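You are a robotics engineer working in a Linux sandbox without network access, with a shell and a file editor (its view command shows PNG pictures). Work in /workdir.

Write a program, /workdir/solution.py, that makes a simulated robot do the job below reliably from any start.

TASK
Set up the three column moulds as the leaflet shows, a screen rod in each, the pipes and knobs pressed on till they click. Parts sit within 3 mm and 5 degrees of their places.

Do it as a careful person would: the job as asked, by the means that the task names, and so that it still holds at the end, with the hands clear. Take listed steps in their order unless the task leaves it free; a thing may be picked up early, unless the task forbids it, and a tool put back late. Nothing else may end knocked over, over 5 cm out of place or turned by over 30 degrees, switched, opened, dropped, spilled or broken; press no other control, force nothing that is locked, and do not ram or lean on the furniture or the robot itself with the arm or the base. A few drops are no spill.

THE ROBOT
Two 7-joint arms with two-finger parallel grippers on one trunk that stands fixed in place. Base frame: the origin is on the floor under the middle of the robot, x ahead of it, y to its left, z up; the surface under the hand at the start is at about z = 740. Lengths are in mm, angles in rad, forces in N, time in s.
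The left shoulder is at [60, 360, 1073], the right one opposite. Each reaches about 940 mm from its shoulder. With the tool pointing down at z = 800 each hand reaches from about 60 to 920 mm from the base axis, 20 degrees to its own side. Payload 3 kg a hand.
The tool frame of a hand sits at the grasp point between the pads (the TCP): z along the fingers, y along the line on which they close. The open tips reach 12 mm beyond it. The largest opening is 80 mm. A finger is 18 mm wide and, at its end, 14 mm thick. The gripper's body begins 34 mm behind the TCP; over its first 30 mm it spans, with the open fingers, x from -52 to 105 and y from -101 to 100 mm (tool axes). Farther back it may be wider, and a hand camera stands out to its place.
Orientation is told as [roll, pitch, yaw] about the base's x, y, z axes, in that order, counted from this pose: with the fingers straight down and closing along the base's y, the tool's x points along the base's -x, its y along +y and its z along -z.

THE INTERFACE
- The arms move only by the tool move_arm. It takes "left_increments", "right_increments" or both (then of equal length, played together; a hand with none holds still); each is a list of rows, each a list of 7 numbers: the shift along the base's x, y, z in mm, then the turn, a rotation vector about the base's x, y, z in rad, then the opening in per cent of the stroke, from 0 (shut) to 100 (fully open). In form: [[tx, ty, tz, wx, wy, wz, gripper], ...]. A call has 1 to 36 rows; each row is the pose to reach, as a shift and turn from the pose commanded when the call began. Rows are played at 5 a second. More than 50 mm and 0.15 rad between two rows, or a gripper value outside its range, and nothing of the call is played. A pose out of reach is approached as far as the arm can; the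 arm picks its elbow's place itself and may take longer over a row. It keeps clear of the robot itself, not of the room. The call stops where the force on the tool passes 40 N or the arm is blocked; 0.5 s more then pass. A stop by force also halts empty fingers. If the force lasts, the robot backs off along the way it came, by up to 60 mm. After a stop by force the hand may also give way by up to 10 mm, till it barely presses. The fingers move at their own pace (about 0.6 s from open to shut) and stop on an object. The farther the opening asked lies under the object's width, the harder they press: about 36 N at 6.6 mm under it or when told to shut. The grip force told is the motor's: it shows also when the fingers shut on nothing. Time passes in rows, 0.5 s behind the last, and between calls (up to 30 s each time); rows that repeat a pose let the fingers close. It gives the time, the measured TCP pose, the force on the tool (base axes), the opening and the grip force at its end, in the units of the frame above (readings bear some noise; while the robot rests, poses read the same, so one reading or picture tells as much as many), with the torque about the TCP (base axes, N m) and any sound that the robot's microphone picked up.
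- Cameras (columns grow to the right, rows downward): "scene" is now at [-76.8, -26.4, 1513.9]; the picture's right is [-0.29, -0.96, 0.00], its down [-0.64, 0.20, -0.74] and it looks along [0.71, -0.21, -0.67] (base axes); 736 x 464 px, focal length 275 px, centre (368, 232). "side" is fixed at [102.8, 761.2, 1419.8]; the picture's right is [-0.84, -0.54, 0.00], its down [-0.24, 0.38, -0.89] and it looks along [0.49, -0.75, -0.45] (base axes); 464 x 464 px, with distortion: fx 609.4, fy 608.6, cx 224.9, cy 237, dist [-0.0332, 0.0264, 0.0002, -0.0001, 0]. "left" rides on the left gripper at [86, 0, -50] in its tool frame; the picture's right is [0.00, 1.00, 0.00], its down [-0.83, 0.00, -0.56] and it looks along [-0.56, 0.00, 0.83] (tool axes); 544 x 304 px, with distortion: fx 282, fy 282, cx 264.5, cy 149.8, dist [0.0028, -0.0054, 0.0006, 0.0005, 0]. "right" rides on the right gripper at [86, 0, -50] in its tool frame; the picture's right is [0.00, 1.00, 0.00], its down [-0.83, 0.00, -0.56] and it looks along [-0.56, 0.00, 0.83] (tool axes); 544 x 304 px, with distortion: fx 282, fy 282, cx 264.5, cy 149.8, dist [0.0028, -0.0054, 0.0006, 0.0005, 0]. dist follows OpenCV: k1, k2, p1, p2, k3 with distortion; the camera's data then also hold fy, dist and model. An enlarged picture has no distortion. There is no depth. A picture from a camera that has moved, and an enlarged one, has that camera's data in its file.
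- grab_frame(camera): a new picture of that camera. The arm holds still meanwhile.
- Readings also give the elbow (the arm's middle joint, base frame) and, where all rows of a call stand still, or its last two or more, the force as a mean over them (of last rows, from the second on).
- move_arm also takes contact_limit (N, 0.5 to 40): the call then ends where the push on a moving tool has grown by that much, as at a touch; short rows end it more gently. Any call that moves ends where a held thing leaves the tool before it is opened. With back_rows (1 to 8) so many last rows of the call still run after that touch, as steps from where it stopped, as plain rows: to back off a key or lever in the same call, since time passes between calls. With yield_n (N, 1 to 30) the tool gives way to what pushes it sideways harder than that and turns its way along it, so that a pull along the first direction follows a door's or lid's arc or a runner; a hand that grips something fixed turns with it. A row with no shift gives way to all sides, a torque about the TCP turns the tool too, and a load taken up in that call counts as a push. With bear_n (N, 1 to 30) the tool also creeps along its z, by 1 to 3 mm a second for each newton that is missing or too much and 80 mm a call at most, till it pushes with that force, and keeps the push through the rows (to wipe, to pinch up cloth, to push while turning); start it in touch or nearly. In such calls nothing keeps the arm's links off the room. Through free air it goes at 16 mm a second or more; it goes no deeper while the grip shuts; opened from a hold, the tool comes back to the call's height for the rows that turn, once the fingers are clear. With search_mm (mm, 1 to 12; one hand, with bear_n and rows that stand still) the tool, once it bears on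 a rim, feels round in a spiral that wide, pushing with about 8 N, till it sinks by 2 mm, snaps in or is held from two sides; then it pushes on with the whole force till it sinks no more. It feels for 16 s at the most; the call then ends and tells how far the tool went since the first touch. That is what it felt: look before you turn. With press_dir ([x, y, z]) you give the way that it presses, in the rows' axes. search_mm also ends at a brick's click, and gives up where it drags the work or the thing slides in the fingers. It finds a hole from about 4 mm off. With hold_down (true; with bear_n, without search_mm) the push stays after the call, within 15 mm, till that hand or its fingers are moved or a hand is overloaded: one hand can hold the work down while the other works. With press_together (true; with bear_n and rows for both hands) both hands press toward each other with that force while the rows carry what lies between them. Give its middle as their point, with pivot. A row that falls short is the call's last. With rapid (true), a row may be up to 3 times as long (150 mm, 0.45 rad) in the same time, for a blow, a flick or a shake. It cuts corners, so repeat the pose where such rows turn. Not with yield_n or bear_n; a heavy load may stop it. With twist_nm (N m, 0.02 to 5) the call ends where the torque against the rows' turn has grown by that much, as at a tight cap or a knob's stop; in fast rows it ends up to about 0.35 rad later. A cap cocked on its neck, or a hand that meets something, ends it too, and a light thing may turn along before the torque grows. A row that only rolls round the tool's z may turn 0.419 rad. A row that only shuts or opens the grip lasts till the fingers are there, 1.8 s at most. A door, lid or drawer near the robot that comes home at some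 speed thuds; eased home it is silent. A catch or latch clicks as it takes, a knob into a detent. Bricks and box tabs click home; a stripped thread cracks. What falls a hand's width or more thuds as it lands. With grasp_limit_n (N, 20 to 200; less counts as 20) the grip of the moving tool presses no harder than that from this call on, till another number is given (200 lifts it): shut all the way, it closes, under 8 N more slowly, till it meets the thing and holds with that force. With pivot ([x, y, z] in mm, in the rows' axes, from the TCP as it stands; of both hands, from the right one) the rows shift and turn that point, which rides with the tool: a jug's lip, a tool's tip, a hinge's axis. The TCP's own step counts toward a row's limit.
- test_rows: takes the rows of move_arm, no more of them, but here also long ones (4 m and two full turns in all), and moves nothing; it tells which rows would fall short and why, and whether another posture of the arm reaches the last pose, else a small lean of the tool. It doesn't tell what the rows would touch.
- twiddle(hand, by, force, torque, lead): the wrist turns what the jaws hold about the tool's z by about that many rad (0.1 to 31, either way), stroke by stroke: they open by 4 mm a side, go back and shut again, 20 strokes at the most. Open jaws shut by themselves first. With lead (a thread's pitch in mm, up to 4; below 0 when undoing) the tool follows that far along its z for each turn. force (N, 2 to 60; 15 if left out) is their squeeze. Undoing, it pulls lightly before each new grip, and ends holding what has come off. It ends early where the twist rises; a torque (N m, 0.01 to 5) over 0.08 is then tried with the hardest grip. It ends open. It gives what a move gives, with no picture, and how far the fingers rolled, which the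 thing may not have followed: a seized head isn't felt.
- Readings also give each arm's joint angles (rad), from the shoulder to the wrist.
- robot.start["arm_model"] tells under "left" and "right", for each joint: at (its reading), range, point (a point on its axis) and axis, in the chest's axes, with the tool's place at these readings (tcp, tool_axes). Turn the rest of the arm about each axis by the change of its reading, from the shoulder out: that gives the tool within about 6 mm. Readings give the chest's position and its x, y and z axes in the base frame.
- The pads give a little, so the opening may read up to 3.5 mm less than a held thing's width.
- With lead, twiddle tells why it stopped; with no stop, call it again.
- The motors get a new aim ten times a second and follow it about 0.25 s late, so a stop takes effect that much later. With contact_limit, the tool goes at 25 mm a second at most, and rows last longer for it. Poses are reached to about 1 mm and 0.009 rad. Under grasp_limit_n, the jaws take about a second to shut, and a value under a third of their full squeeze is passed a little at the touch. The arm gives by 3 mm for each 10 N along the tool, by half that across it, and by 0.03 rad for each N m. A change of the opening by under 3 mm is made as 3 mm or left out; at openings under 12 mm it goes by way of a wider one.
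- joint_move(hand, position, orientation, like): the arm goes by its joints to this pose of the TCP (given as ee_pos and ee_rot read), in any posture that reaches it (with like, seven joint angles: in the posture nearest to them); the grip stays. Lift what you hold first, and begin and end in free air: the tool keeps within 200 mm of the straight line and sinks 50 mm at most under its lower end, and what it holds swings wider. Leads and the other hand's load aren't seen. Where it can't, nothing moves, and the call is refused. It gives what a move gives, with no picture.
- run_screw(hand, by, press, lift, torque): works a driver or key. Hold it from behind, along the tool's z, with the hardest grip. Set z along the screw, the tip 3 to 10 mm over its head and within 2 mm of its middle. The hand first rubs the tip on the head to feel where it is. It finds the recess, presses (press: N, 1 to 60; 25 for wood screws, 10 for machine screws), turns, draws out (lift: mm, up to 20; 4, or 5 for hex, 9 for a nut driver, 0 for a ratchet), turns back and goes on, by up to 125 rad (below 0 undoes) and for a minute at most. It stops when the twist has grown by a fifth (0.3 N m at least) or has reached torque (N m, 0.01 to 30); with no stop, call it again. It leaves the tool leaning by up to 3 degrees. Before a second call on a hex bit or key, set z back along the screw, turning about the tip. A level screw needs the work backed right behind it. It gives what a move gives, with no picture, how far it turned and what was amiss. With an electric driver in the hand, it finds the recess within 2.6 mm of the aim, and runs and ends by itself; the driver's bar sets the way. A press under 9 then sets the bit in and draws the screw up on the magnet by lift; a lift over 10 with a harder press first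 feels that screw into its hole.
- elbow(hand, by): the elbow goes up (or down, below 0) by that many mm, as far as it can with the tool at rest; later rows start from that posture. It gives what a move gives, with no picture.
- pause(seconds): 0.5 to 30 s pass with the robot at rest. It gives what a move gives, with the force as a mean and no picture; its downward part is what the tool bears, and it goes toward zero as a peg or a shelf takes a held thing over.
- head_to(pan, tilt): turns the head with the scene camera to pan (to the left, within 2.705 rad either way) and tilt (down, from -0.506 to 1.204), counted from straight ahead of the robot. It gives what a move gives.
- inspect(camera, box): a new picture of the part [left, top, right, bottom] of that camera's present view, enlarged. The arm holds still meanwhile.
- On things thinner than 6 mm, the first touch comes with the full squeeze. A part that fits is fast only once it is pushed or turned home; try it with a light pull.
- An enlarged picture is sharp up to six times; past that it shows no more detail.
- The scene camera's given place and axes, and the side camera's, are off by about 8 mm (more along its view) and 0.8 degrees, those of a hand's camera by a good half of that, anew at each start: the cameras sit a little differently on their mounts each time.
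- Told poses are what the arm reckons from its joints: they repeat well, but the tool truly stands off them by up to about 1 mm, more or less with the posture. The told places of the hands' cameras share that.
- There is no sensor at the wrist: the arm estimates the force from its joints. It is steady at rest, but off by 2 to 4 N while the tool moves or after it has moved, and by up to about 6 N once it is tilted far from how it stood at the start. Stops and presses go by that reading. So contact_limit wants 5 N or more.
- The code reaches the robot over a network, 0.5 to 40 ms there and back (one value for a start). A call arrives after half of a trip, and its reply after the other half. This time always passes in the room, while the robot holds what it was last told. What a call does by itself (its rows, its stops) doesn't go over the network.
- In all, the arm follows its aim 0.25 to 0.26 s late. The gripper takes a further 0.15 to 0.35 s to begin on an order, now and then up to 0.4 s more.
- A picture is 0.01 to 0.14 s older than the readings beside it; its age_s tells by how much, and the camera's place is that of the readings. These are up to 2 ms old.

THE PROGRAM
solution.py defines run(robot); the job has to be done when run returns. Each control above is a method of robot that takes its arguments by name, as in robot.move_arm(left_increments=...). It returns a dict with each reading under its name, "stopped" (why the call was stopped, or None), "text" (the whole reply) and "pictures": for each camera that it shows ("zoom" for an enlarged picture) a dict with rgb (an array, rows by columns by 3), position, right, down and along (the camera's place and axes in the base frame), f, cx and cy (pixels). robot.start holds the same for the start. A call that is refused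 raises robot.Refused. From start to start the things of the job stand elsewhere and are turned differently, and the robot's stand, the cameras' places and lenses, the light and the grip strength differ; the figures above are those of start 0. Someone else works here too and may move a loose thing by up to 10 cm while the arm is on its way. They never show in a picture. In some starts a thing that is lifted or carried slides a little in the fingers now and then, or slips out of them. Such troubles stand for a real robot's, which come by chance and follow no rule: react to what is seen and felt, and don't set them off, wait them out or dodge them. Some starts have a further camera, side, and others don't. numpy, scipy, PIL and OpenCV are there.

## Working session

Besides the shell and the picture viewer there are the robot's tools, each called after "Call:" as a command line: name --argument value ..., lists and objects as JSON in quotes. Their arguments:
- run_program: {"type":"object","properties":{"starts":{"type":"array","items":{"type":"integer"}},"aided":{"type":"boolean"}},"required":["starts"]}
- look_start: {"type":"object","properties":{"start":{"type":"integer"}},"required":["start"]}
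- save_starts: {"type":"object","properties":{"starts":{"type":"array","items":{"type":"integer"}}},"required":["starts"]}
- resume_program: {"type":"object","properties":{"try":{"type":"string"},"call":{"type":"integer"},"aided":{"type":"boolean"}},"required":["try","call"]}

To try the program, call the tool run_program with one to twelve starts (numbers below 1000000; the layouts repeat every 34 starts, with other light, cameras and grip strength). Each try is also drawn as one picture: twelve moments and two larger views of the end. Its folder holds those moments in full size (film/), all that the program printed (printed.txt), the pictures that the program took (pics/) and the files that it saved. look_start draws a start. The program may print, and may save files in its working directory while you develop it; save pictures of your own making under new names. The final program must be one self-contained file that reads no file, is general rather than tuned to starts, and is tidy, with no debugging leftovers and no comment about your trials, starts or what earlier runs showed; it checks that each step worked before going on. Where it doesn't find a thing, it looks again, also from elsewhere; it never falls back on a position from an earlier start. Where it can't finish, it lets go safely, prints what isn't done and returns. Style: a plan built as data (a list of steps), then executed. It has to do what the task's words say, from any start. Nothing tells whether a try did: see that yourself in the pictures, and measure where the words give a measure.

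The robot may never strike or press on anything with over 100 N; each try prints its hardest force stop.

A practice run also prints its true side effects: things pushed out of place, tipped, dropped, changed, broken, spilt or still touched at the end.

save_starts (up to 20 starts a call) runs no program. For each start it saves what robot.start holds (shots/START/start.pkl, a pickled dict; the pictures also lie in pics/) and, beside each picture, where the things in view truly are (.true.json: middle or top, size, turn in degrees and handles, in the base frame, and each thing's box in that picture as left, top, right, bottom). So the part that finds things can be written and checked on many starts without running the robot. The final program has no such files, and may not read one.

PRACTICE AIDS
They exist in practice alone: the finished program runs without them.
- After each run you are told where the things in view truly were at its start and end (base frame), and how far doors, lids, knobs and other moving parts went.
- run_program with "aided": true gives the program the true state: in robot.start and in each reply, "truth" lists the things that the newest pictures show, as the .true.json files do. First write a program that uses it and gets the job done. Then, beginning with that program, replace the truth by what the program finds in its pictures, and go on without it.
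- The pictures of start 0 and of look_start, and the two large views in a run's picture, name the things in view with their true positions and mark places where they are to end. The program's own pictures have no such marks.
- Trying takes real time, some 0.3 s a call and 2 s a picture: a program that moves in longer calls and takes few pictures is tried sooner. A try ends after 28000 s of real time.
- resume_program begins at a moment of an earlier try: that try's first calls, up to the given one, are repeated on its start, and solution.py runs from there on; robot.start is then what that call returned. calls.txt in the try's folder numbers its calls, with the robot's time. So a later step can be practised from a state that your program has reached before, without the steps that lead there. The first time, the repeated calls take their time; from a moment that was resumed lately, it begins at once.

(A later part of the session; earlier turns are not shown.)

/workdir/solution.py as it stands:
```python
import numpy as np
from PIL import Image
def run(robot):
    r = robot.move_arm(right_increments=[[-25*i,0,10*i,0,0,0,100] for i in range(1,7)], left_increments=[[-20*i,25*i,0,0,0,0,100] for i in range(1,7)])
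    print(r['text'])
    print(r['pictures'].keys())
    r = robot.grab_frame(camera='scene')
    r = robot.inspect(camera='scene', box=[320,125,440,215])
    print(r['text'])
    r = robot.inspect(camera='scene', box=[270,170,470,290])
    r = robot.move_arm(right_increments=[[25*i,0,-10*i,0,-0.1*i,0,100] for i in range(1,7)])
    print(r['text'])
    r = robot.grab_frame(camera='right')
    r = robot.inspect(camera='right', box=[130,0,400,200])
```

View /workdir/pics/m.png

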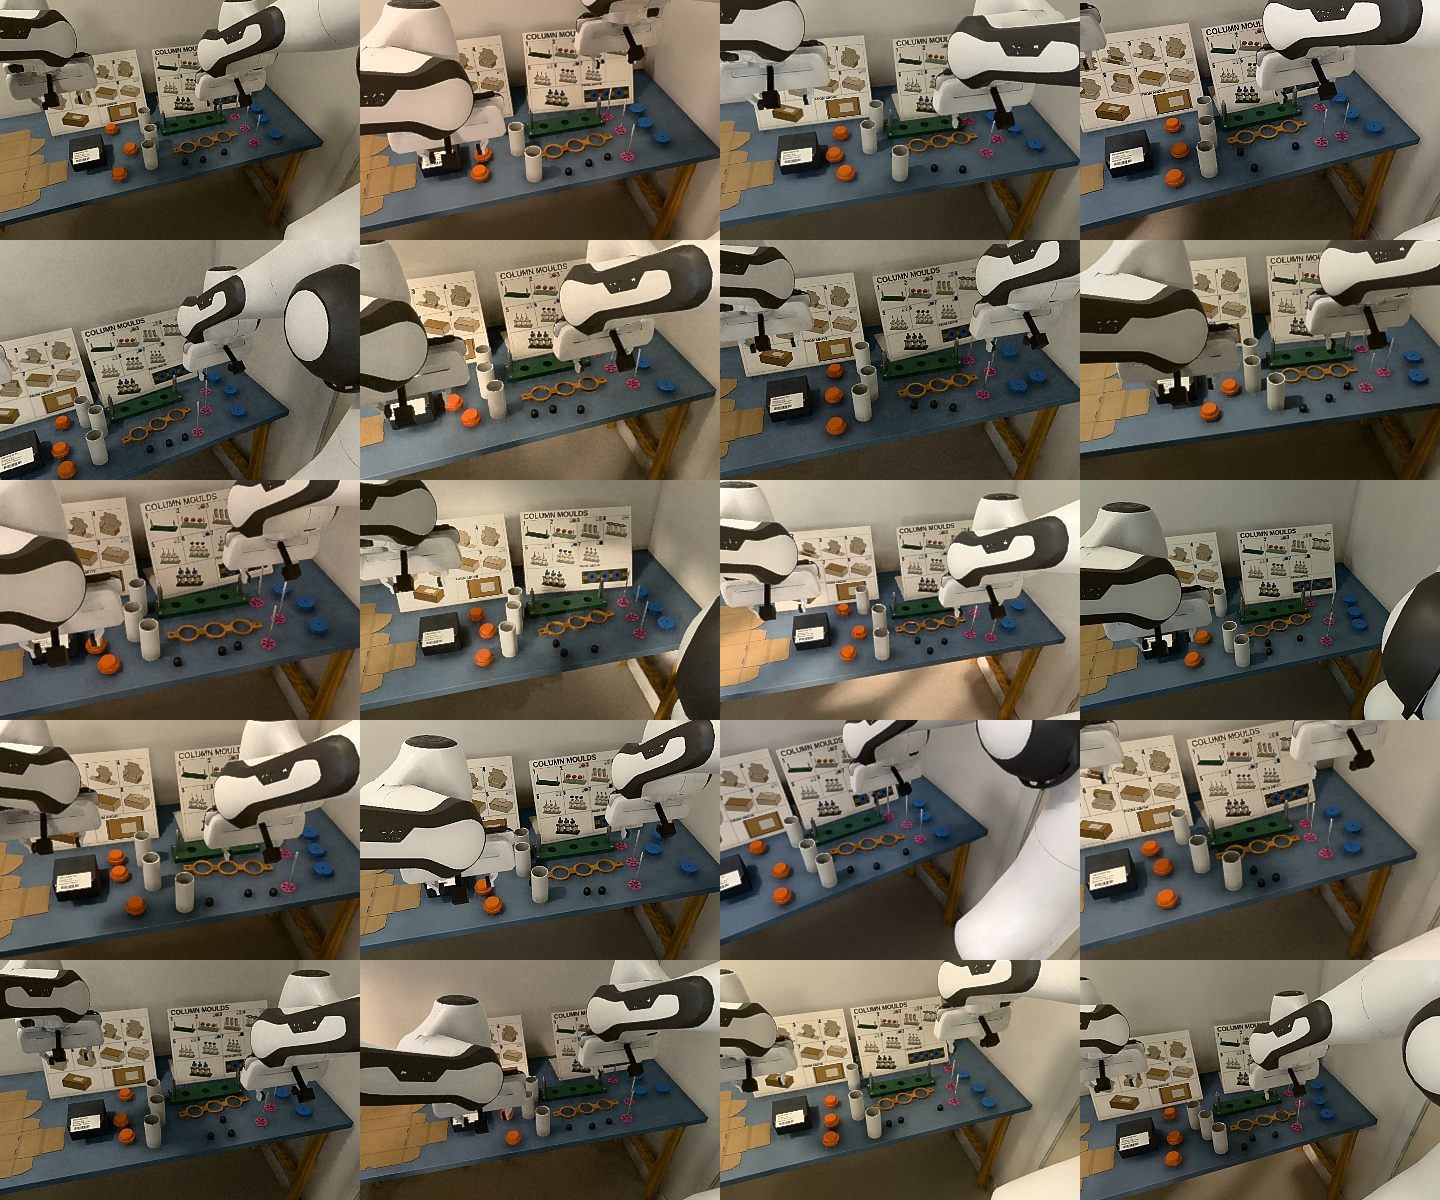

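```bash
mkdir -p /workdir/dev && cd /workdir && cat > dev/explib.py <<'EOF'
import numpy as np, cv2, pickle
from scipy.spatial.transform import Rotation as Rot
R0 = np.diag([-1.0, 1.0, -1.0])
def rpy(v): return Rot.from_euler('xyz', v).as_matrix() @ R0
def ori(yaw=0, lean=0, az=0):
    """fingers lean by `lean` toward azimuth az"""
    ax = np.array([np.sin(az), -np.cos(az), 0])
    return Rot.from_rotvec(ax*lean).as_matrix() @ Rot.from_rotvec([0,0,yaw]).as_matrix() @ R0
class Arm:
    def __init__(s, robot, side):
        s.robot, s.side = robot, side
        s.r = robot.start
        s.p = np.array(s.r[side+'_ee_pos']); s.R = rpy(s.r[side+'_ee_rot']); s.g = 100
        s.shots = []
    def pose(s): return np.array(s.r[s.side+'_ee_pos']), rpy(s.r[s.side+'_ee_rot'])
    def go(s, p=None, R=None, g=None, step=40, hold=0, **kw):
        p = s.p if p is None else np.array(p, float); R = s.R if R is None else R; g = s.g if g is None else g
        d = p - s.p; w = Rot.from_matrix(R @ s.R.T).as_rotvec()
        n = max(1, int(np.ceil(max(np.linalg.norm(d)/step, np.linalg.norm(w)/0.13))))
        rows = [[*map(float, d*i/n), *map(float, w*i/n), g] for i in range(1, n+1)]
        rows += [rows[-1]]*hold
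        s.r = s.robot.move_arm(**{s.side+'_increments': rows}, **kw)
        s.g = g
        q, Q = s.pose()
        e = np.linalg.norm(q-p)
        print(s.side, 'go', p.round(1), 'at', q, 'rot', s.r[s.side+'_ee_rot'], 'F', s.r[s.side+'_force'], 'w', s.r[s.side+'_gripper_width'], s.r['stopped'], [l for l in s.r['text'].split('\n') if not l.startswith(('left','right','chest','head','t:'))])
        if s.r['stopped'] or e > 4: s.p, s.R = q, Q
        else: s.p, s.R = p, R
        return s.r
    def cam(s):
        q, Q = s.pose()
        a = np.arctan2(0.5615, 0.8275)
        return q + Q @ [86,0,-51], Q @ np.array([[0,1,0],[-np.cos(a),0,-np.sin(a)],[-np.sin(a),0,np.cos(a)]]).T
    def zoom(s, X, size, tag=''):
        c, C = s.cam(); v = C.T @ (np.array(X,float)-c)
        u = 264.5+282*v[0]/v[2]; w = 149.8+282*v[1]/v[2]
        h = 282*size/2/np.linalg.norm(v); h = max(h, 25.4); hw = h*544/304
        u = np.clip(u, hw, 544-hw); w = np.clip(w, h, 304-h)
        box = [max(0,int(u-hw)), max(0,int(w-h)), min(544,int(u+hw)), min(304,int(w+h))]
        r = s.robot.inspect(camera=s.side, box=box)
        s.shots.append(dict(tag=tag, pic=r['pictures']['zoom'], p=s.pose()[0], R=s.pose()[1], box=box, truth=r.get('truth')))
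        return r
    def frame(s, tag=''):
        r = s.robot.grab_frame(camera=s.side)
        s.shots.append(dict(tag=tag, pic=r['pictures'][s.side], p=s.pose()[0], R=s.pose()[1], truth=r.get('truth')))
        return r
EOF
cat > dev/exp1.py <<'EOF'
def run(robot):
    A = Arm(robot,'right'); L = Arm(robot,'left')
    L.go([480,280,1100])
    A.go([760,-325,1020], ori(0,0.55,0))
    A.frame('leaf')
    for y in (-190,-290,-390):
        A.zoom([950,y,930],130,'leaf')
    for y in (-190,-290,-390):
        A.zoom([915,y,820],130,'leaf')
    A.go([700,-325,1000], ori(0,0.0,0))
    A.go([800,-325,950], ori(0,0.0,0))
    A.frame('base')
    for y in (-210,-325,-440): A.zoom([820,y,780],100,'base')
    A.go([700,-325,930], ori(0,0.0,0))
    A.frame('yoke')
    for y in (-220,-325,-430): A.zoom([692,y,750],90,'yoke')
    A.go([640,-325,900], ori(0,0.5,0))
    A.frame('baseside')
    for y in (-200,-325,-450): A.zoom([820,y,800],130,'baseside')
    A.go([560,-325,1000], ori(0,0.0,0))
    A.go([470,-560,900], ori(0,0.0,0))
    A.go([500,-560,830], ori(0,0.7,0))
    A.frame('rodside')
    A.zoom([631,-514,750],50,'rodside');A.zoom([631,-514,875],50,'rodside');A.zoom([641,-611,750],50,'lidside')
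    A.go([490,-280,800], ori(0,0.7,0))
    A.zoom([598,-280,750],40,'knobside')
    A.zoom([692,-325,750],80,'yokeside')
    A.go([490,-20,810], ori(0,0.7,0))
    A.frame('bungside')
    A.zoom([619,35,757],50,'bungside')
    A.zoom([641,-87,795],130,'pipeside')
    r = robot.inspect(camera='scene', box=[230,200,400,310])
    r = robot.inspect(camera='side', box=[100,100,464,464])
    A.go([490,-20,1000], ori(0,0.0,0))
    A.go([660,-87,940], ori(0,0.0,0))
    A.zoom([641,-87,850],60,'pipetop')
    A.go([660,-560,960], ori(0,0.0,0))
    A.zoom([631,-514,745],50,'rodtop');A.zoom([641,-611,760],50,'lidtop')
    pickle.dump(A.shots, open('shots.pkl','wb'))
EOF
cat dev/explib.py dev/exp1.py > solution.py
```

```text
(no output)
```

Call:
run_program --starts '[0]' --aided true

```text
start 0: the program ran to its end; ended at 26 s after 47 calls; force stops 0; side effects: none; picture: runs/004_start0/film.png
truly, at the start (base frame, mm): foot bung middle [619.0, 35.0, 757.0], turned -112.0 degrees; flower screen rod middle [631.0, -514.0, 811.0], turned -110.0 degrees; guide lid middle [641.0, -611.0, 750.0], turned -61.0 degrees; foot bung middle [737.0, -23.0, 757.0], turned -91.0 degrees; flower screen rod middle [727.0, -518.0, 811.0], turned -84.0 degrees; guide lid middle [754.0, -614.0, 750.0], turned -88.0 degrees; foot bung middle [885.0, 38.0, 757.0], turned -83.0 degrees; flower screen rod middle [814.0, -512.0, 811.0], turned -106.0 degrees; guide lid middle [830.0, -626.0, 750.0], turned -91.0 degrees; pipe yoke middle [692.0, -325.0, 745.0], turned -85.0 degrees; mould pipe middle [641.0, -87.0, 795.0], turned 27.0 degrees; pull knob middle [608.0, -211.0, 751.0], turned 18.0 degrees; mould pipe middle [727.0, -110.0, 795.0], turned 2.0 degrees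; pull knob middle [598.0, -280.0, 751.0], turned -6.0 degrees; mould pipe middle [847.0, -107.0, 795.0], turned 19.0 degrees; pull knob middle [612.0, -373.0, 751.0], turned -5.0 degrees
truly, at the end (base frame, mm): foot bung middle [619.0, 35.0, 757.0], turned -112.0 degrees; flower screen rod middle [631.0, -514.0, 811.0], turned -110.0 degrees; guide lid middle [641.0, -611.0, 750.0], turned -61.0 degrees; foot bung middle [737.0, -23.0, 757.0], turned -91.0 degrees; flower screen rod middle [727.0, -518.0, 811.0], turned -84.0 degrees; guide lid middle [754.0, -614.0, 750.0], turned -88.0 degrees; foot bung middle [885.0, 38.0, 757.0], turned -83.0 degrees; flower screen rod middle [814.0, -512.0, 811.0], turned -106.0 degrees; guide lid middle [830.0, -626.0, 750.0], turned -91.0 degrees; pipe yoke middle [692.0, -325.0, 745.0], turned -85.0 degrees; mould pipe middle [641.0, -87.0, 795.0], turned 27.0 degrees; pull knob middle [608.0, -211.0, 751.0], turned 18.0 degrees; mould pipe middle [727.0, -110.0, 795.0], turned 2.0 degrees; pull knob middle [598.0, -280.0, 751.0], turned -6.0 degrees; mould pipe middle [847.0, -107.0, 795.0], turned 19.0 degrees; pull knob middle [612.0, -373.0, 751.0], turned -5.0 degrees
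left go [ 480.  280. 1100.] at [ 479.3  280.1 1099.8] rot [-0.004, -0.002, 0.0] F [0.3, -0.1, 0.8] w 79.9 None []
right go [ 760. -325. 1020.] at [ 759.4 -324.6 1020.6] rot [-0.002, -0.543, -0.002] F [-0.5, 0.0, -1.5] w 79.9 None []
right go [ 700. -325. 1000.] at [ 699.9 -325.1 1000.2] rot [0.002, -0.004, 0.002] F [0.8, 0.1, 0.7] w 79.9 None []
right go [ 800. -325.  950.] at [ 799.3 -325.5  950. ] rot [0.003, 0.0, 0.002] F [-1.1, -0.2, 0.2] w 79.9 None []
right go [ 700. -325.  930.] at [ 699.6 -325.5  929.8] rot [0.003, -0.007, 0.002] F [0.1, 1.2, 0.5] w 79.9 None []
right go [ 640. -325.  900.] at [ 639.6 -325.7  900.2] rot [0.003, -0.501, -0.003] F [1.8, -0.2, -1.2] w 79.9 None []
right go [ 560. -325. 1000.] at [ 559.5 -324.9  999.7] rot [0.0, -0.002, 0.0] F [0.8, 2.0, 0.3] w 79.9 None []
right go [ 470. -560.  900.] at [ 469.2 -560.2  899.5] rot [0.004, 0.002, 0.0] F [0.1, 0.3, 1.9] w 79.9 None []
right go [ 500. -560.  830.] at [ 499.8 -560.2  829.9] rot [-0.002, -0.7, 0.003] F [-1.1, 0.4, -1.0] w 79.9 None []
right go [ 490. -280.  800.] at [ 490.5 -280.1  799.9] rot [0.0, -0.698, 0.0] F [-0.5, 0.0, -1.0] w 79.9 None []
right go [490. -20. 810.] at [490.4 -20.4 810.3] rot [-0.005, -0.702, 0.002] F [0.6, -0.3, -1.8] w 79.9 None []
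right go [ 490.  -20. 1000.] at [489.9 -20.7 999.6] rot [0.0, 0.0, -0.004] F [0.1, -0.7, 0.9] w 79.9 None []
right go [660. -87. 940.] at [660.7 -87.  940. ] rot [0.004, 0.002, -0.003] F [0.9, -0.5, 0.8] w 79.9 None []
right go [ 660. -560.  960.] at [ 660.5 -559.5  959.7] rot [0.003, 0.005, 0.002] F [0.4, 1.6, 0.6] w 79.9 None []
```

```bash
cd /workdir && ls runs/004_start0 runs/004_start0/pics && cat > dev/mont.py <<'EOF'
import pickle,sys,numpy as np,cv2
from PIL import Image
def mont(ims, cols, out, labels=None):
    h=max(i.shape[0] for i in ims); w=max(i.shape[1] for i in ims)
    rows=(len(ims)+cols-1)//cols
    M=np.zeros((rows*h,cols*w,3),np.uint8)
    for k,i in enumerate(ims):
        i=np.ascontiguousarray(i).copy()
        if labels: cv2.putText(i,str(labels[k]),(4,14),0,0.5,(255,255,0),1)
        M[k//cols*h:k//cols*h+i.shape[0],k%cols*w:k%cols*w+i.shape[1]]=i
    Image.fromarray(M).save(out)
EOF
python3 -c "
import sys; sys.path.insert(0,'dev')
from mont import *
S=pickle.load(open('runs/004_start0/shots.pkl','rb'))
for i,s in enumerate(S): print(i,s['tag'],s['pic']['rgb'].shape,s['pic']['f'],s['pic']['cx'],s['pic']['cy'],s.get('box'),s['pic']['along'])
mont([s['pic']['rgb'][::-1,::-1] for s in S[1:7]],3,'pics/a.png')
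mont([s['pic']['rgb'][::-1,::-1] for s in S[7:19]],3,'pics/b.png',list(range(7,19)))
mont([s['pic']['rgb'][::-1,::-1] for s in S[19:]],3,'pics/c.png',list(range(19,len(S))))
"
```

```text
runs/004_start0:
calls.txt
film
film.png
pics
printed.txt
shots.pkl
solution.py

runs/004_start0/pics:
000_left.json
000_left.png
000_right.json
000_right.png
000_scene.json
000_scene.png
000_side.json
000_side.png
003_right.json
003_right.png
004_zoom.json
004_zoom.png
005_zoom.json
005_zoom.png
006_zoom.json
006_zoom.png
007_zoom.json
007_zoom.png
008_zoom.json
008_zoom.png
009_zoom.json
009_zoom.png
013_right.json
013_right.png
014_zoom.json
014_zoom.png
015_zoom.json
015_zoom.png
016_zoom.json
016_zoom.png
018_right.json
018_right.png
019_zoom.json
019_zoom.png
020_zoom.json
020_zoom.png
021_zoom.json
021_zoom.png
023_right.json
023_right.png
024_zoom.json
024_zoom.png
025_zoom.json
025_zoom.png
026_zoom.json
026_zoom.png
031_right.json
031_right.png
032_zoom.json
032_zoom.png
033_zoom.json
033_zoom.png
034_zoom.json
034_zoom.png
036_zoom.json
036_zoom.png
037_zoom.json
037_zoom.png
040_right.json
040_right.png
041_zoom.json
041_zoom.png
042_zoom.json
042_zoom.png
043_zoom.json
043_zoom.png
044_zoom.json
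044_zoom.png
047_zoom.json
047_zoom.png
050_zoom.json
050_zoom.png
051_zoom.json
051_zoom.png
0 leaf (304, 544, 3) 282.0 264.5 149.8 None [ 0.9082 -0.0024 -0.4185]
1 leaf (307, 544, 3) 779.3 -75.9 50.9 [292, 132, 489, 242] [ 0.9082 -0.0024 -0.4185]
2 leaf (307, 544, 3) 717.4 189.5 59.0 [190, 127, 404, 247] [ 0.9083 -0.0023 -0.4182]
3 leaf (307, 544, 3) 726.6 429.2 57.8 [98, 128, 309, 246] [ 0.9083 -0.0023 -0.4182]
4 leaf (307, 544, 3) 820.3 -80.1 349.6 [292, 30, 479, 135] [ 0.9084 -0.0023 -0.4181]
5 leaf (307, 544, 3) 763.4 188.1 335.9 [195, 26, 396, 139] [ 0.9084 -0.0023 -0.4181]
6 leaf (307, 544, 3) 773.8 432.7 338.5 [107, 27, 305, 138] [ 0.9084 -0.0022 -0.4181]
7 base (304, 544, 3) 282.0 264.5 149.8 None [ 0.5617  0.0023 -0.8273]
8 base (307, 544, 3) 824.3 -115.4 276.0 [304, 56, 490, 160] [ 0.5618  0.0023 -0.8272]
9 base (307, 544, 3) 744.9 273.4 265.4 [161, 50, 367, 165] [ 0.5618  0.0024 -0.8272]
10 base (307, 544, 3) 822.2 664.9 275.9 [37, 56, 223, 160] [ 0.5618  0.0024 -0.8273]
11 yoke (304, 544, 3) 282.0 264.5 149.8 None [ 0.5669  0.0023 -0.8238]
12 yoke (307, 544, 3) 896.6 -128.7 407.6 [305, 22, 476, 118] [ 0.5669  0.0023 -0.8238]
13 yoke (307, 544, 3) 824.3 273.6 386.9 [171, 18, 357, 122] [ 0.5664  0.0022 -0.8241]
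14 yoke (307, 544, 3) 894.1 675.5 407.3 [52, 22, 223, 118] [ 0.5664  0.0022 -0.8241]
15 baseside (304, 544, 3) 282.0 264.5 149.8 None [ 8.902e-01 -5.000e-04 -4.555e-01]
16 baseside (307, 544, 3) 756.6 -47.1 66.1 [282, 126, 485, 239] [ 8.902e-01 -5.000e-04 -4.555e-01]
17 baseside (307, 544, 3) 700.6 272.1 71.2 [155, 122, 374, 244] [ 8.900e-01 -6.000e-04 -4.559e-01]
18 baseside (307, 544, 3) 758.1 590.9 63.0 [45, 127, 247, 240] [ 8.899e-01 -6.000e-04 -4.560e-01]
19 rodside (304, 544, 3) 282.0 264.5 149.8 None [ 0.9625  0.0025 -0.2712]
20 rodside (307, 544, 3) 1491.0 -13.3 147.3 [267, 122, 370, 180] [ 0.9625  0.0026 -0.2712]
21 rodside (307, 544, 3) 1469.6 -53.1 -495.5 [275, 245, 379, 304] [ 0.9625  0.0026 -0.2713]
22 lidside (307, 544, 3) 1533.3 590.1 133.6 [156, 126, 256, 181] [ 0.9625  0.0026 -0.2713]
23 knobside (307, 544, 3) 1598.6 274.9 -28.9 [216, 155, 312, 209] [ 9.622e-01  5.000e-04 -2.722e-01]
24 yokeside (307, 544, 3) 1152.9 447.7 -35.1 [155, 159, 288, 233] [ 9.623e-01  9.000e-04 -2.720e-01]
25 bungside (304, 544, 3) 282.0 264.5 149.8 None [ 0.963  -0.0018 -0.2695]
26 bungside (307, 544, 3) 1435.2 -73.9 -7.8 [279, 152, 386, 211] [ 0.963  -0.0015 -0.2695]
27 pipeside (307, 544, 3) 603.3 440.3 -15.9 [59, 158, 313, 300] [ 0.963  -0.0013 -0.2695]
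28 pipetop (307, 544, 3) 790.7 276.2 279.3 [166, 51, 360, 159] [ 5.598e-01 -3.000e-04 -8.286e-01]
29 rodtop (307, 544, 3) 1668.2 -20.8 829.7 [268, 10, 360, 61] [ 0.5578  0.0025 -0.8299]
30 lidtop (307, 544, 3) 1595.8 614.7 710.0 [156, 25, 252, 78] [ 0.5579  0.0022 -0.8298]
```

View /workdir/pics/a.png

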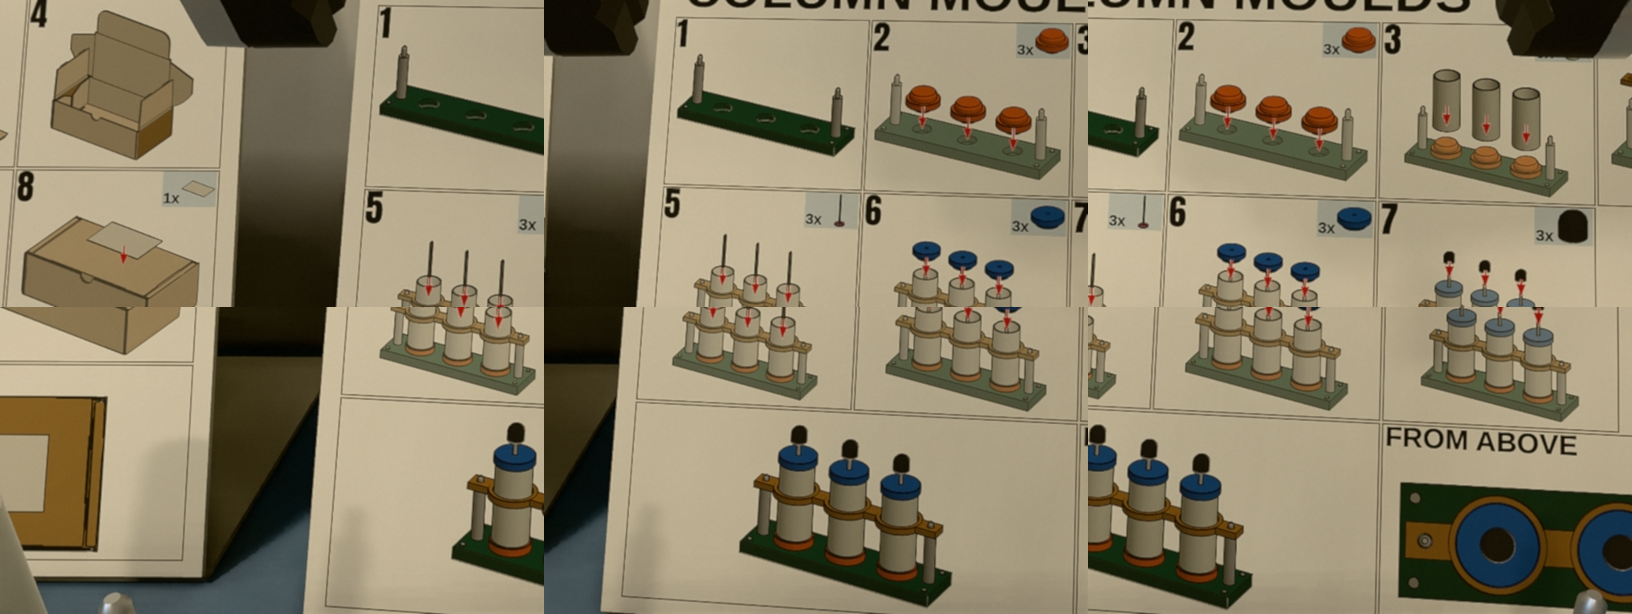

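View /workdir/pics/b.png

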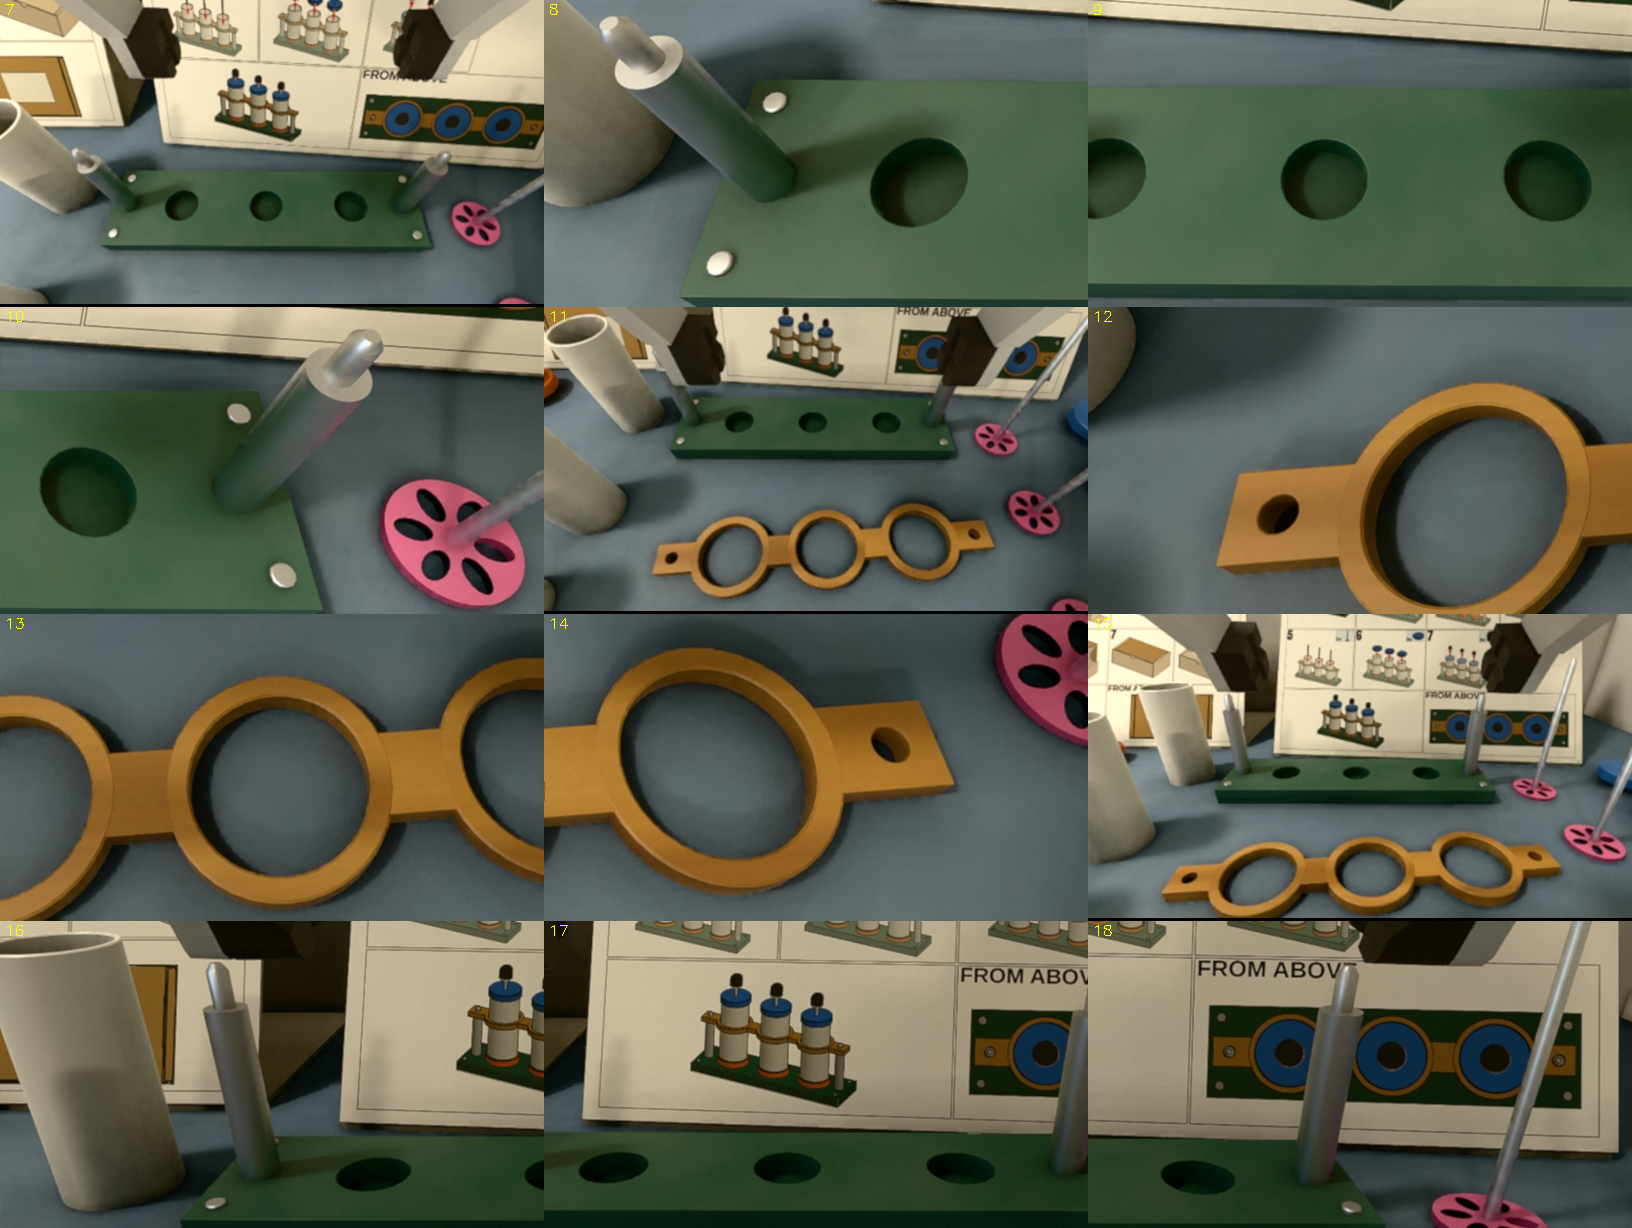

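View /workdir/pics/c.png

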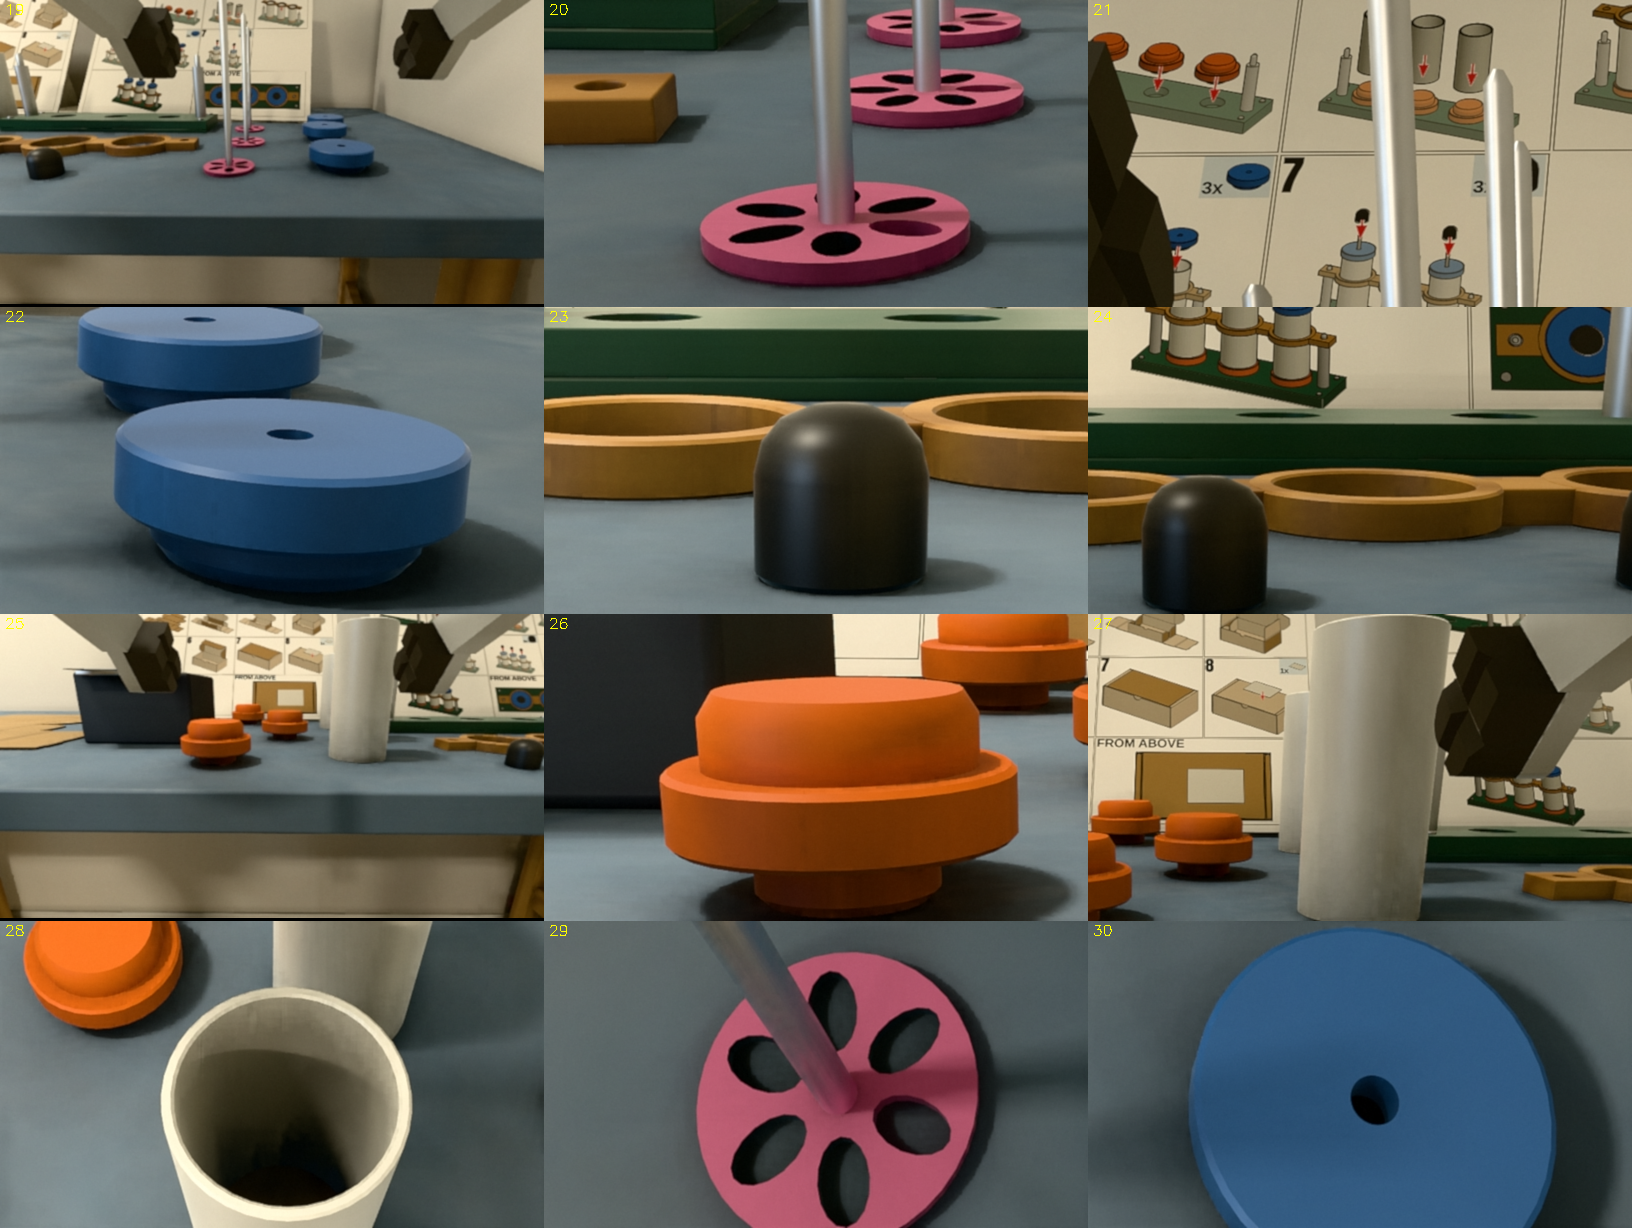

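```bash
cd /workdir && cat > dev/exp2.py <<'EOF'
def run(robot):
    A = Arm(robot,'right'); L = Arm(robot,'left')
    L.go([480,280,1100])
    B = np.array([815,-325,760.])
    A.go([720,-325,1020], ori(0,0.55,0))
    A.frame('leaf'); A.zoom([950,-470,930],150,'leaf')
    A.zoom([950,-325,880],300,'leaf')
    for yaw,p,lean in [(0,[790,-325,960],0),(0.8,[780,-345,980],0),(1.57,[810,-380,980],0),(2.3,[820,-380,1000],0),(-0.8,[780,-305,980],0),(-1.57,[810,-270,980],0),(0,[700,-325,930],0.4),(0,[830,-325,990],-0.15)]:
        A.go(p, ori(yaw,lean,0), hold=2)
        A.frame('cal')
        for y in (-80,80): A.zoom(B+[0,y,20],130,'cal')
    A.go([560,-200,1000], ori(0,0,0))
    robot.head_to(pan=-0.27,tilt=0.6)
    for yaw in (0,1.57,-1.57):
        A.go(None, ori(yaw,0,0))
        r=robot.grab_frame(camera='scene'); c=r['pictures']['scene']
        v=A.p+[0,0,90]-c['position']; u=c['cx']+c['f']*(v@c['right'])/(v@c['along']); w=c['cy']+c['f']*(v@c['down'])/(v@c['along'])
        r=robot.inspect(camera='scene',box=[int(u-80),int(w-50),int(u+80),int(w+50)])
        A.shots.append(dict(tag='hand',pic=r['pictures']['zoom'],p=A.pose()[0],R=A.pose()[1]))
    A.go([500,-150,1000], ori(0,0,0))
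    L.go([500,280,1100], ori(-1.57,0,0))
    L.go([500,170,1060], ori(-1.57,0.97,-1.57))
    for yaw in (0,1.57,-1.57):
        A.go(None, ori(yaw,0,0))
        L.frame('hand2'); L.shots[-1]['other']=A.pose()
        L.zoom(A.p+[0,0,20],130,'hand2'); L.shots[-1]['other']=A.pose()
    A.go(None, ori(-1.57,0,0),g=0,hold=3)
    L.zoom(A.p+[0,0,10],70,'hand2'); L.shots[-1]['other']=A.pose()
    A.frame('shut')
    pickle.dump(A.shots+L.shots, open('shots.pkl','wb'))
EOF
cat dev/explib.py dev/exp2.py > solution.py
```

```text
(no output)
```

Call:
run_program --starts '[0]'

```text
start 0: the program ran to its end; ended at 59 s after 63 calls; force stops 0; side effects: none; picture: runs/005_start0/film.png
truly, at the start (base frame, mm): foot bung middle [619.0, 35.0, 757.0], turned -112.0 degrees; flower screen rod middle [631.0, -514.0, 811.0], turned -110.0 degrees; guide lid middle [641.0, -611.0, 750.0], turned -61.0 degrees; foot bung middle [737.0, -23.0, 757.0], turned -91.0 degrees; flower screen rod middle [727.0, -518.0, 811.0], turned -84.0 degrees; guide lid middle [754.0, -614.0, 750.0], turned -88.0 degrees; foot bung middle [885.0, 38.0, 757.0], turned -83.0 degrees; flower screen rod middle [814.0, -512.0, 811.0], turned -106.0 degrees; guide lid middle [830.0, -626.0, 750.0], turned -91.0 degrees; pipe yoke middle [692.0, -325.0, 745.0], turned -85.0 degrees; mould pipe middle [641.0, -87.0, 795.0], turned 27.0 degrees; pull knob middle [608.0, -211.0, 751.0], turned 18.0 degrees; mould pipe middle [727.0, -110.0, 795.0], turned 2.0 degrees; pull knob middle [598.0, -280.0, 751.0], turned -6.0 degrees; mould pipe middle [847.0, -107.0, 795.0], turned 19.0 degrees; pull knob middle [612.0, -373.0, 751.0], turned -5.0 degrees
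truly, at the end (base frame, mm): foot bung middle [619.0, 35.0, 757.0], turned -112.0 degrees; flower screen rod middle [631.0, -514.0, 811.0], turned -110.0 degrees; guide lid middle [641.0, -611.0, 750.0], turned -61.0 degrees; foot bung middle [737.0, -23.0, 757.0], turned -91.0 degrees; flower screen rod middle [727.0, -518.0, 811.0], turned -84.0 degrees; guide lid middle [754.0, -614.0, 750.0], turned -88.0 degrees; foot bung middle [885.0, 38.0, 757.0], turned -83.0 degrees; flower screen rod middle [814.0, -512.0, 811.0], turned -106.0 degrees; guide lid middle [830.0, -626.0, 750.0], turned -91.0 degrees; pipe yoke middle [692.0, -325.0, 745.0], turned -85.0 degrees; mould pipe middle [641.0, -87.0, 795.0], turned 27.0 degrees; pull knob middle [608.0, -211.0, 751.0], turned 18.0 degrees; mould pipe middle [727.0, -110.0, 795.0], turned 2.0 degrees; pull knob middle [598.0, -280.0, 751.0], turned -6.0 degrees; mould pipe middle [847.0, -107.0, 795.0], turned 19.0 degrees; pull knob middle [612.0, -373.0, 751.0], turned -5.0 degrees
left go [ 480.  280. 1100.] at [ 479.3  280.1 1099.8] rot [-0.004, -0.002, 0.0] F [0.3, -0.1, 0.8] w 79.9 None []
right go [ 720. -325. 1020.] at [ 720.  -325.  1020.6] rot [0.002, -0.544, -0.003] F [-0.6, -1.0, -1.1] w 79.9 None []
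right go [ 790. -325.  960.] at [ 790.1 -325.2  960. ] rot [0.005, 0.0, 0.002] F [0.2, 0.8, -0.4] w 79.9 None []
right go [ 780. -345.  980.] at [ 780.  -345.1  979.9] rot [0.0, 0.0, 0.8] F [0.1, 1.3, 0.0] w 79.9 None []
right go [ 810. -380.  980.] at [ 810. -380.  980.] rot [0.003, 0.003, 1.574] F [1.1, -0.6, 1.1] w 79.9 None []
right go [ 820. -380. 1000.] at [ 819.8 -380.2  999.7] rot [0.0, 0.0, 2.299] F [-0.4, 0.6, 1.5] w 79.9 None []
right go [ 780. -305.  980.] at [ 780.5 -305.3  979.9] rot [0.0, -0.004, -0.799] F [0.6, -0.4, 0.0] w 79.9 None []
right go [ 810. -270.  980.] at [ 810.  -270.1  979.7] rot [-0.002, -0.004, -1.571] F [0.4, 0.8, 0.1] w 79.9 None []
right go [ 700. -325.  930.] at [ 699.6 -325.5  929.6] rot [-0.002, -0.4, 0.002] F [0.9, 0.5, -0.6] w 79.9 None []
right go [ 830. -325.  990.] at [ 825.6 -324.6  988.2] rot [0.002, 0.134, -0.002] F [0.1, 1.0, 1.1] w 79.9 None []
right go [ 560. -200. 1000.] at [ 558.9 -200.6  999.7] rot [0.0, 0.0, -0.002] F [0.8, 0.9, 0.7] w 79.9 None []
right go [ 560. -200. 1000.] at [ 560.1 -200.4 1000.6] rot [0.0, 0.003, -0.002] F [1.0, 1.4, 1.2] w 79.9 None []
right go [ 560. -200. 1000.] at [ 559.6 -200.5 1000.4] rot [-0.004, 0.003, 1.573] F [0.0, 0.5, 1.1] w 79.9 None []
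right go [ 560. -200. 1000.] at [ 559.4 -200.2 1000.4] rot [0.0, 0.0, -1.569] F [0.8, -0.5, 1.1] w 79.9 None []
right go [ 500. -150. 1000.] at [ 499.7 -151.   999.5] rot [-0.002, 0.001, 0.007] F [2.2, -0.7, 1.0] w 79.9 None []
left go [ 500.  280. 1100.] at [ 499.9  279.5 1099.9] rot [0.002, 0.002, -1.576] F [0.4, 1.1, 0.1] w 79.9 None []
left go [ 500.  170. 1060.] at [ 500.  170. 1060.] rot [0.002, -0.97, -1.571] F [-0.6, 0.4, -2.4] w 79.9 None []
right go [ 500. -150. 1000.] at [ 499.9 -151.   999.9] rot [-0.002, 0.002, 0.004] F [1.3, 0.1, 1.2] w 79.9 None []
right go [ 500. -150. 1000.] at [ 500.2 -150.7  999.7] rot [0.002, 0.004, 1.576] F [0.5, -0.3, -0.2] w 79.9 None []
right go [ 500. -150. 1000.] at [ 499.7 -151.1 1000. ] rot [0.002, 0.002, -1.569] F [1.0, -0.1, 0.7] w 79.9 None []
right go [ 500. -150. 1000.] at [ 499.7 -151.1  999.9] rot [0.0, 0.002, -1.569] F [1.0, 0.0, 0.6] w 0.0 None []
```

```bash
cd /workdir && python3 -c "
import sys; sys.path.insert(0,'dev')
from mont import *
S=pickle.load(open('runs/005_start0/shots.pkl','rb'))
print([(i,s['tag']) for i,s in enumerate(S)])
I=[1,2]+list(range(3,27,3))
mont([S[i]['pic']['rgb'][::-1,::-1] for i in I],3,'pics/a.png',I)
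I=[27,28,29]
mont([S[i]['pic']['rgb'] for i in I],2,'pics/b.png',I)
I=list(range(30,len(S)))
mont([S[i]['pic']['rgb'][::-1,::-1] for i in I],3,'pics/c.png',I)
"
```

```text
[(0, 'leaf'), (1, 'leaf'), (2, 'leaf'), (3, 'cal'), (4, 'cal'), (5, 'cal'), (6, 'cal'), (7, 'cal'), (8, 'cal'), (9, 'cal'), (10, 'cal'), (11, 'cal'), (12, 'cal'), (13, 'cal'), (14, 'cal'), (15, 'cal'), (16, 'cal'), (17, 'cal'), (18, 'cal'), (19, 'cal'), (20, 'cal'), (21, 'cal'), (22, 'cal'), (23, 'cal'), (24, 'cal'), (25, 'cal'), (26, 'cal'), (27, 'hand'), (28, 'hand'), (29, 'hand'), (30, 'shut'), (31, 'hand2'), (32, 'hand2'), (33, 'hand2'), (34, 'hand2'), (35, 'hand2'), (36, 'hand2'), (37, 'hand2')]
```

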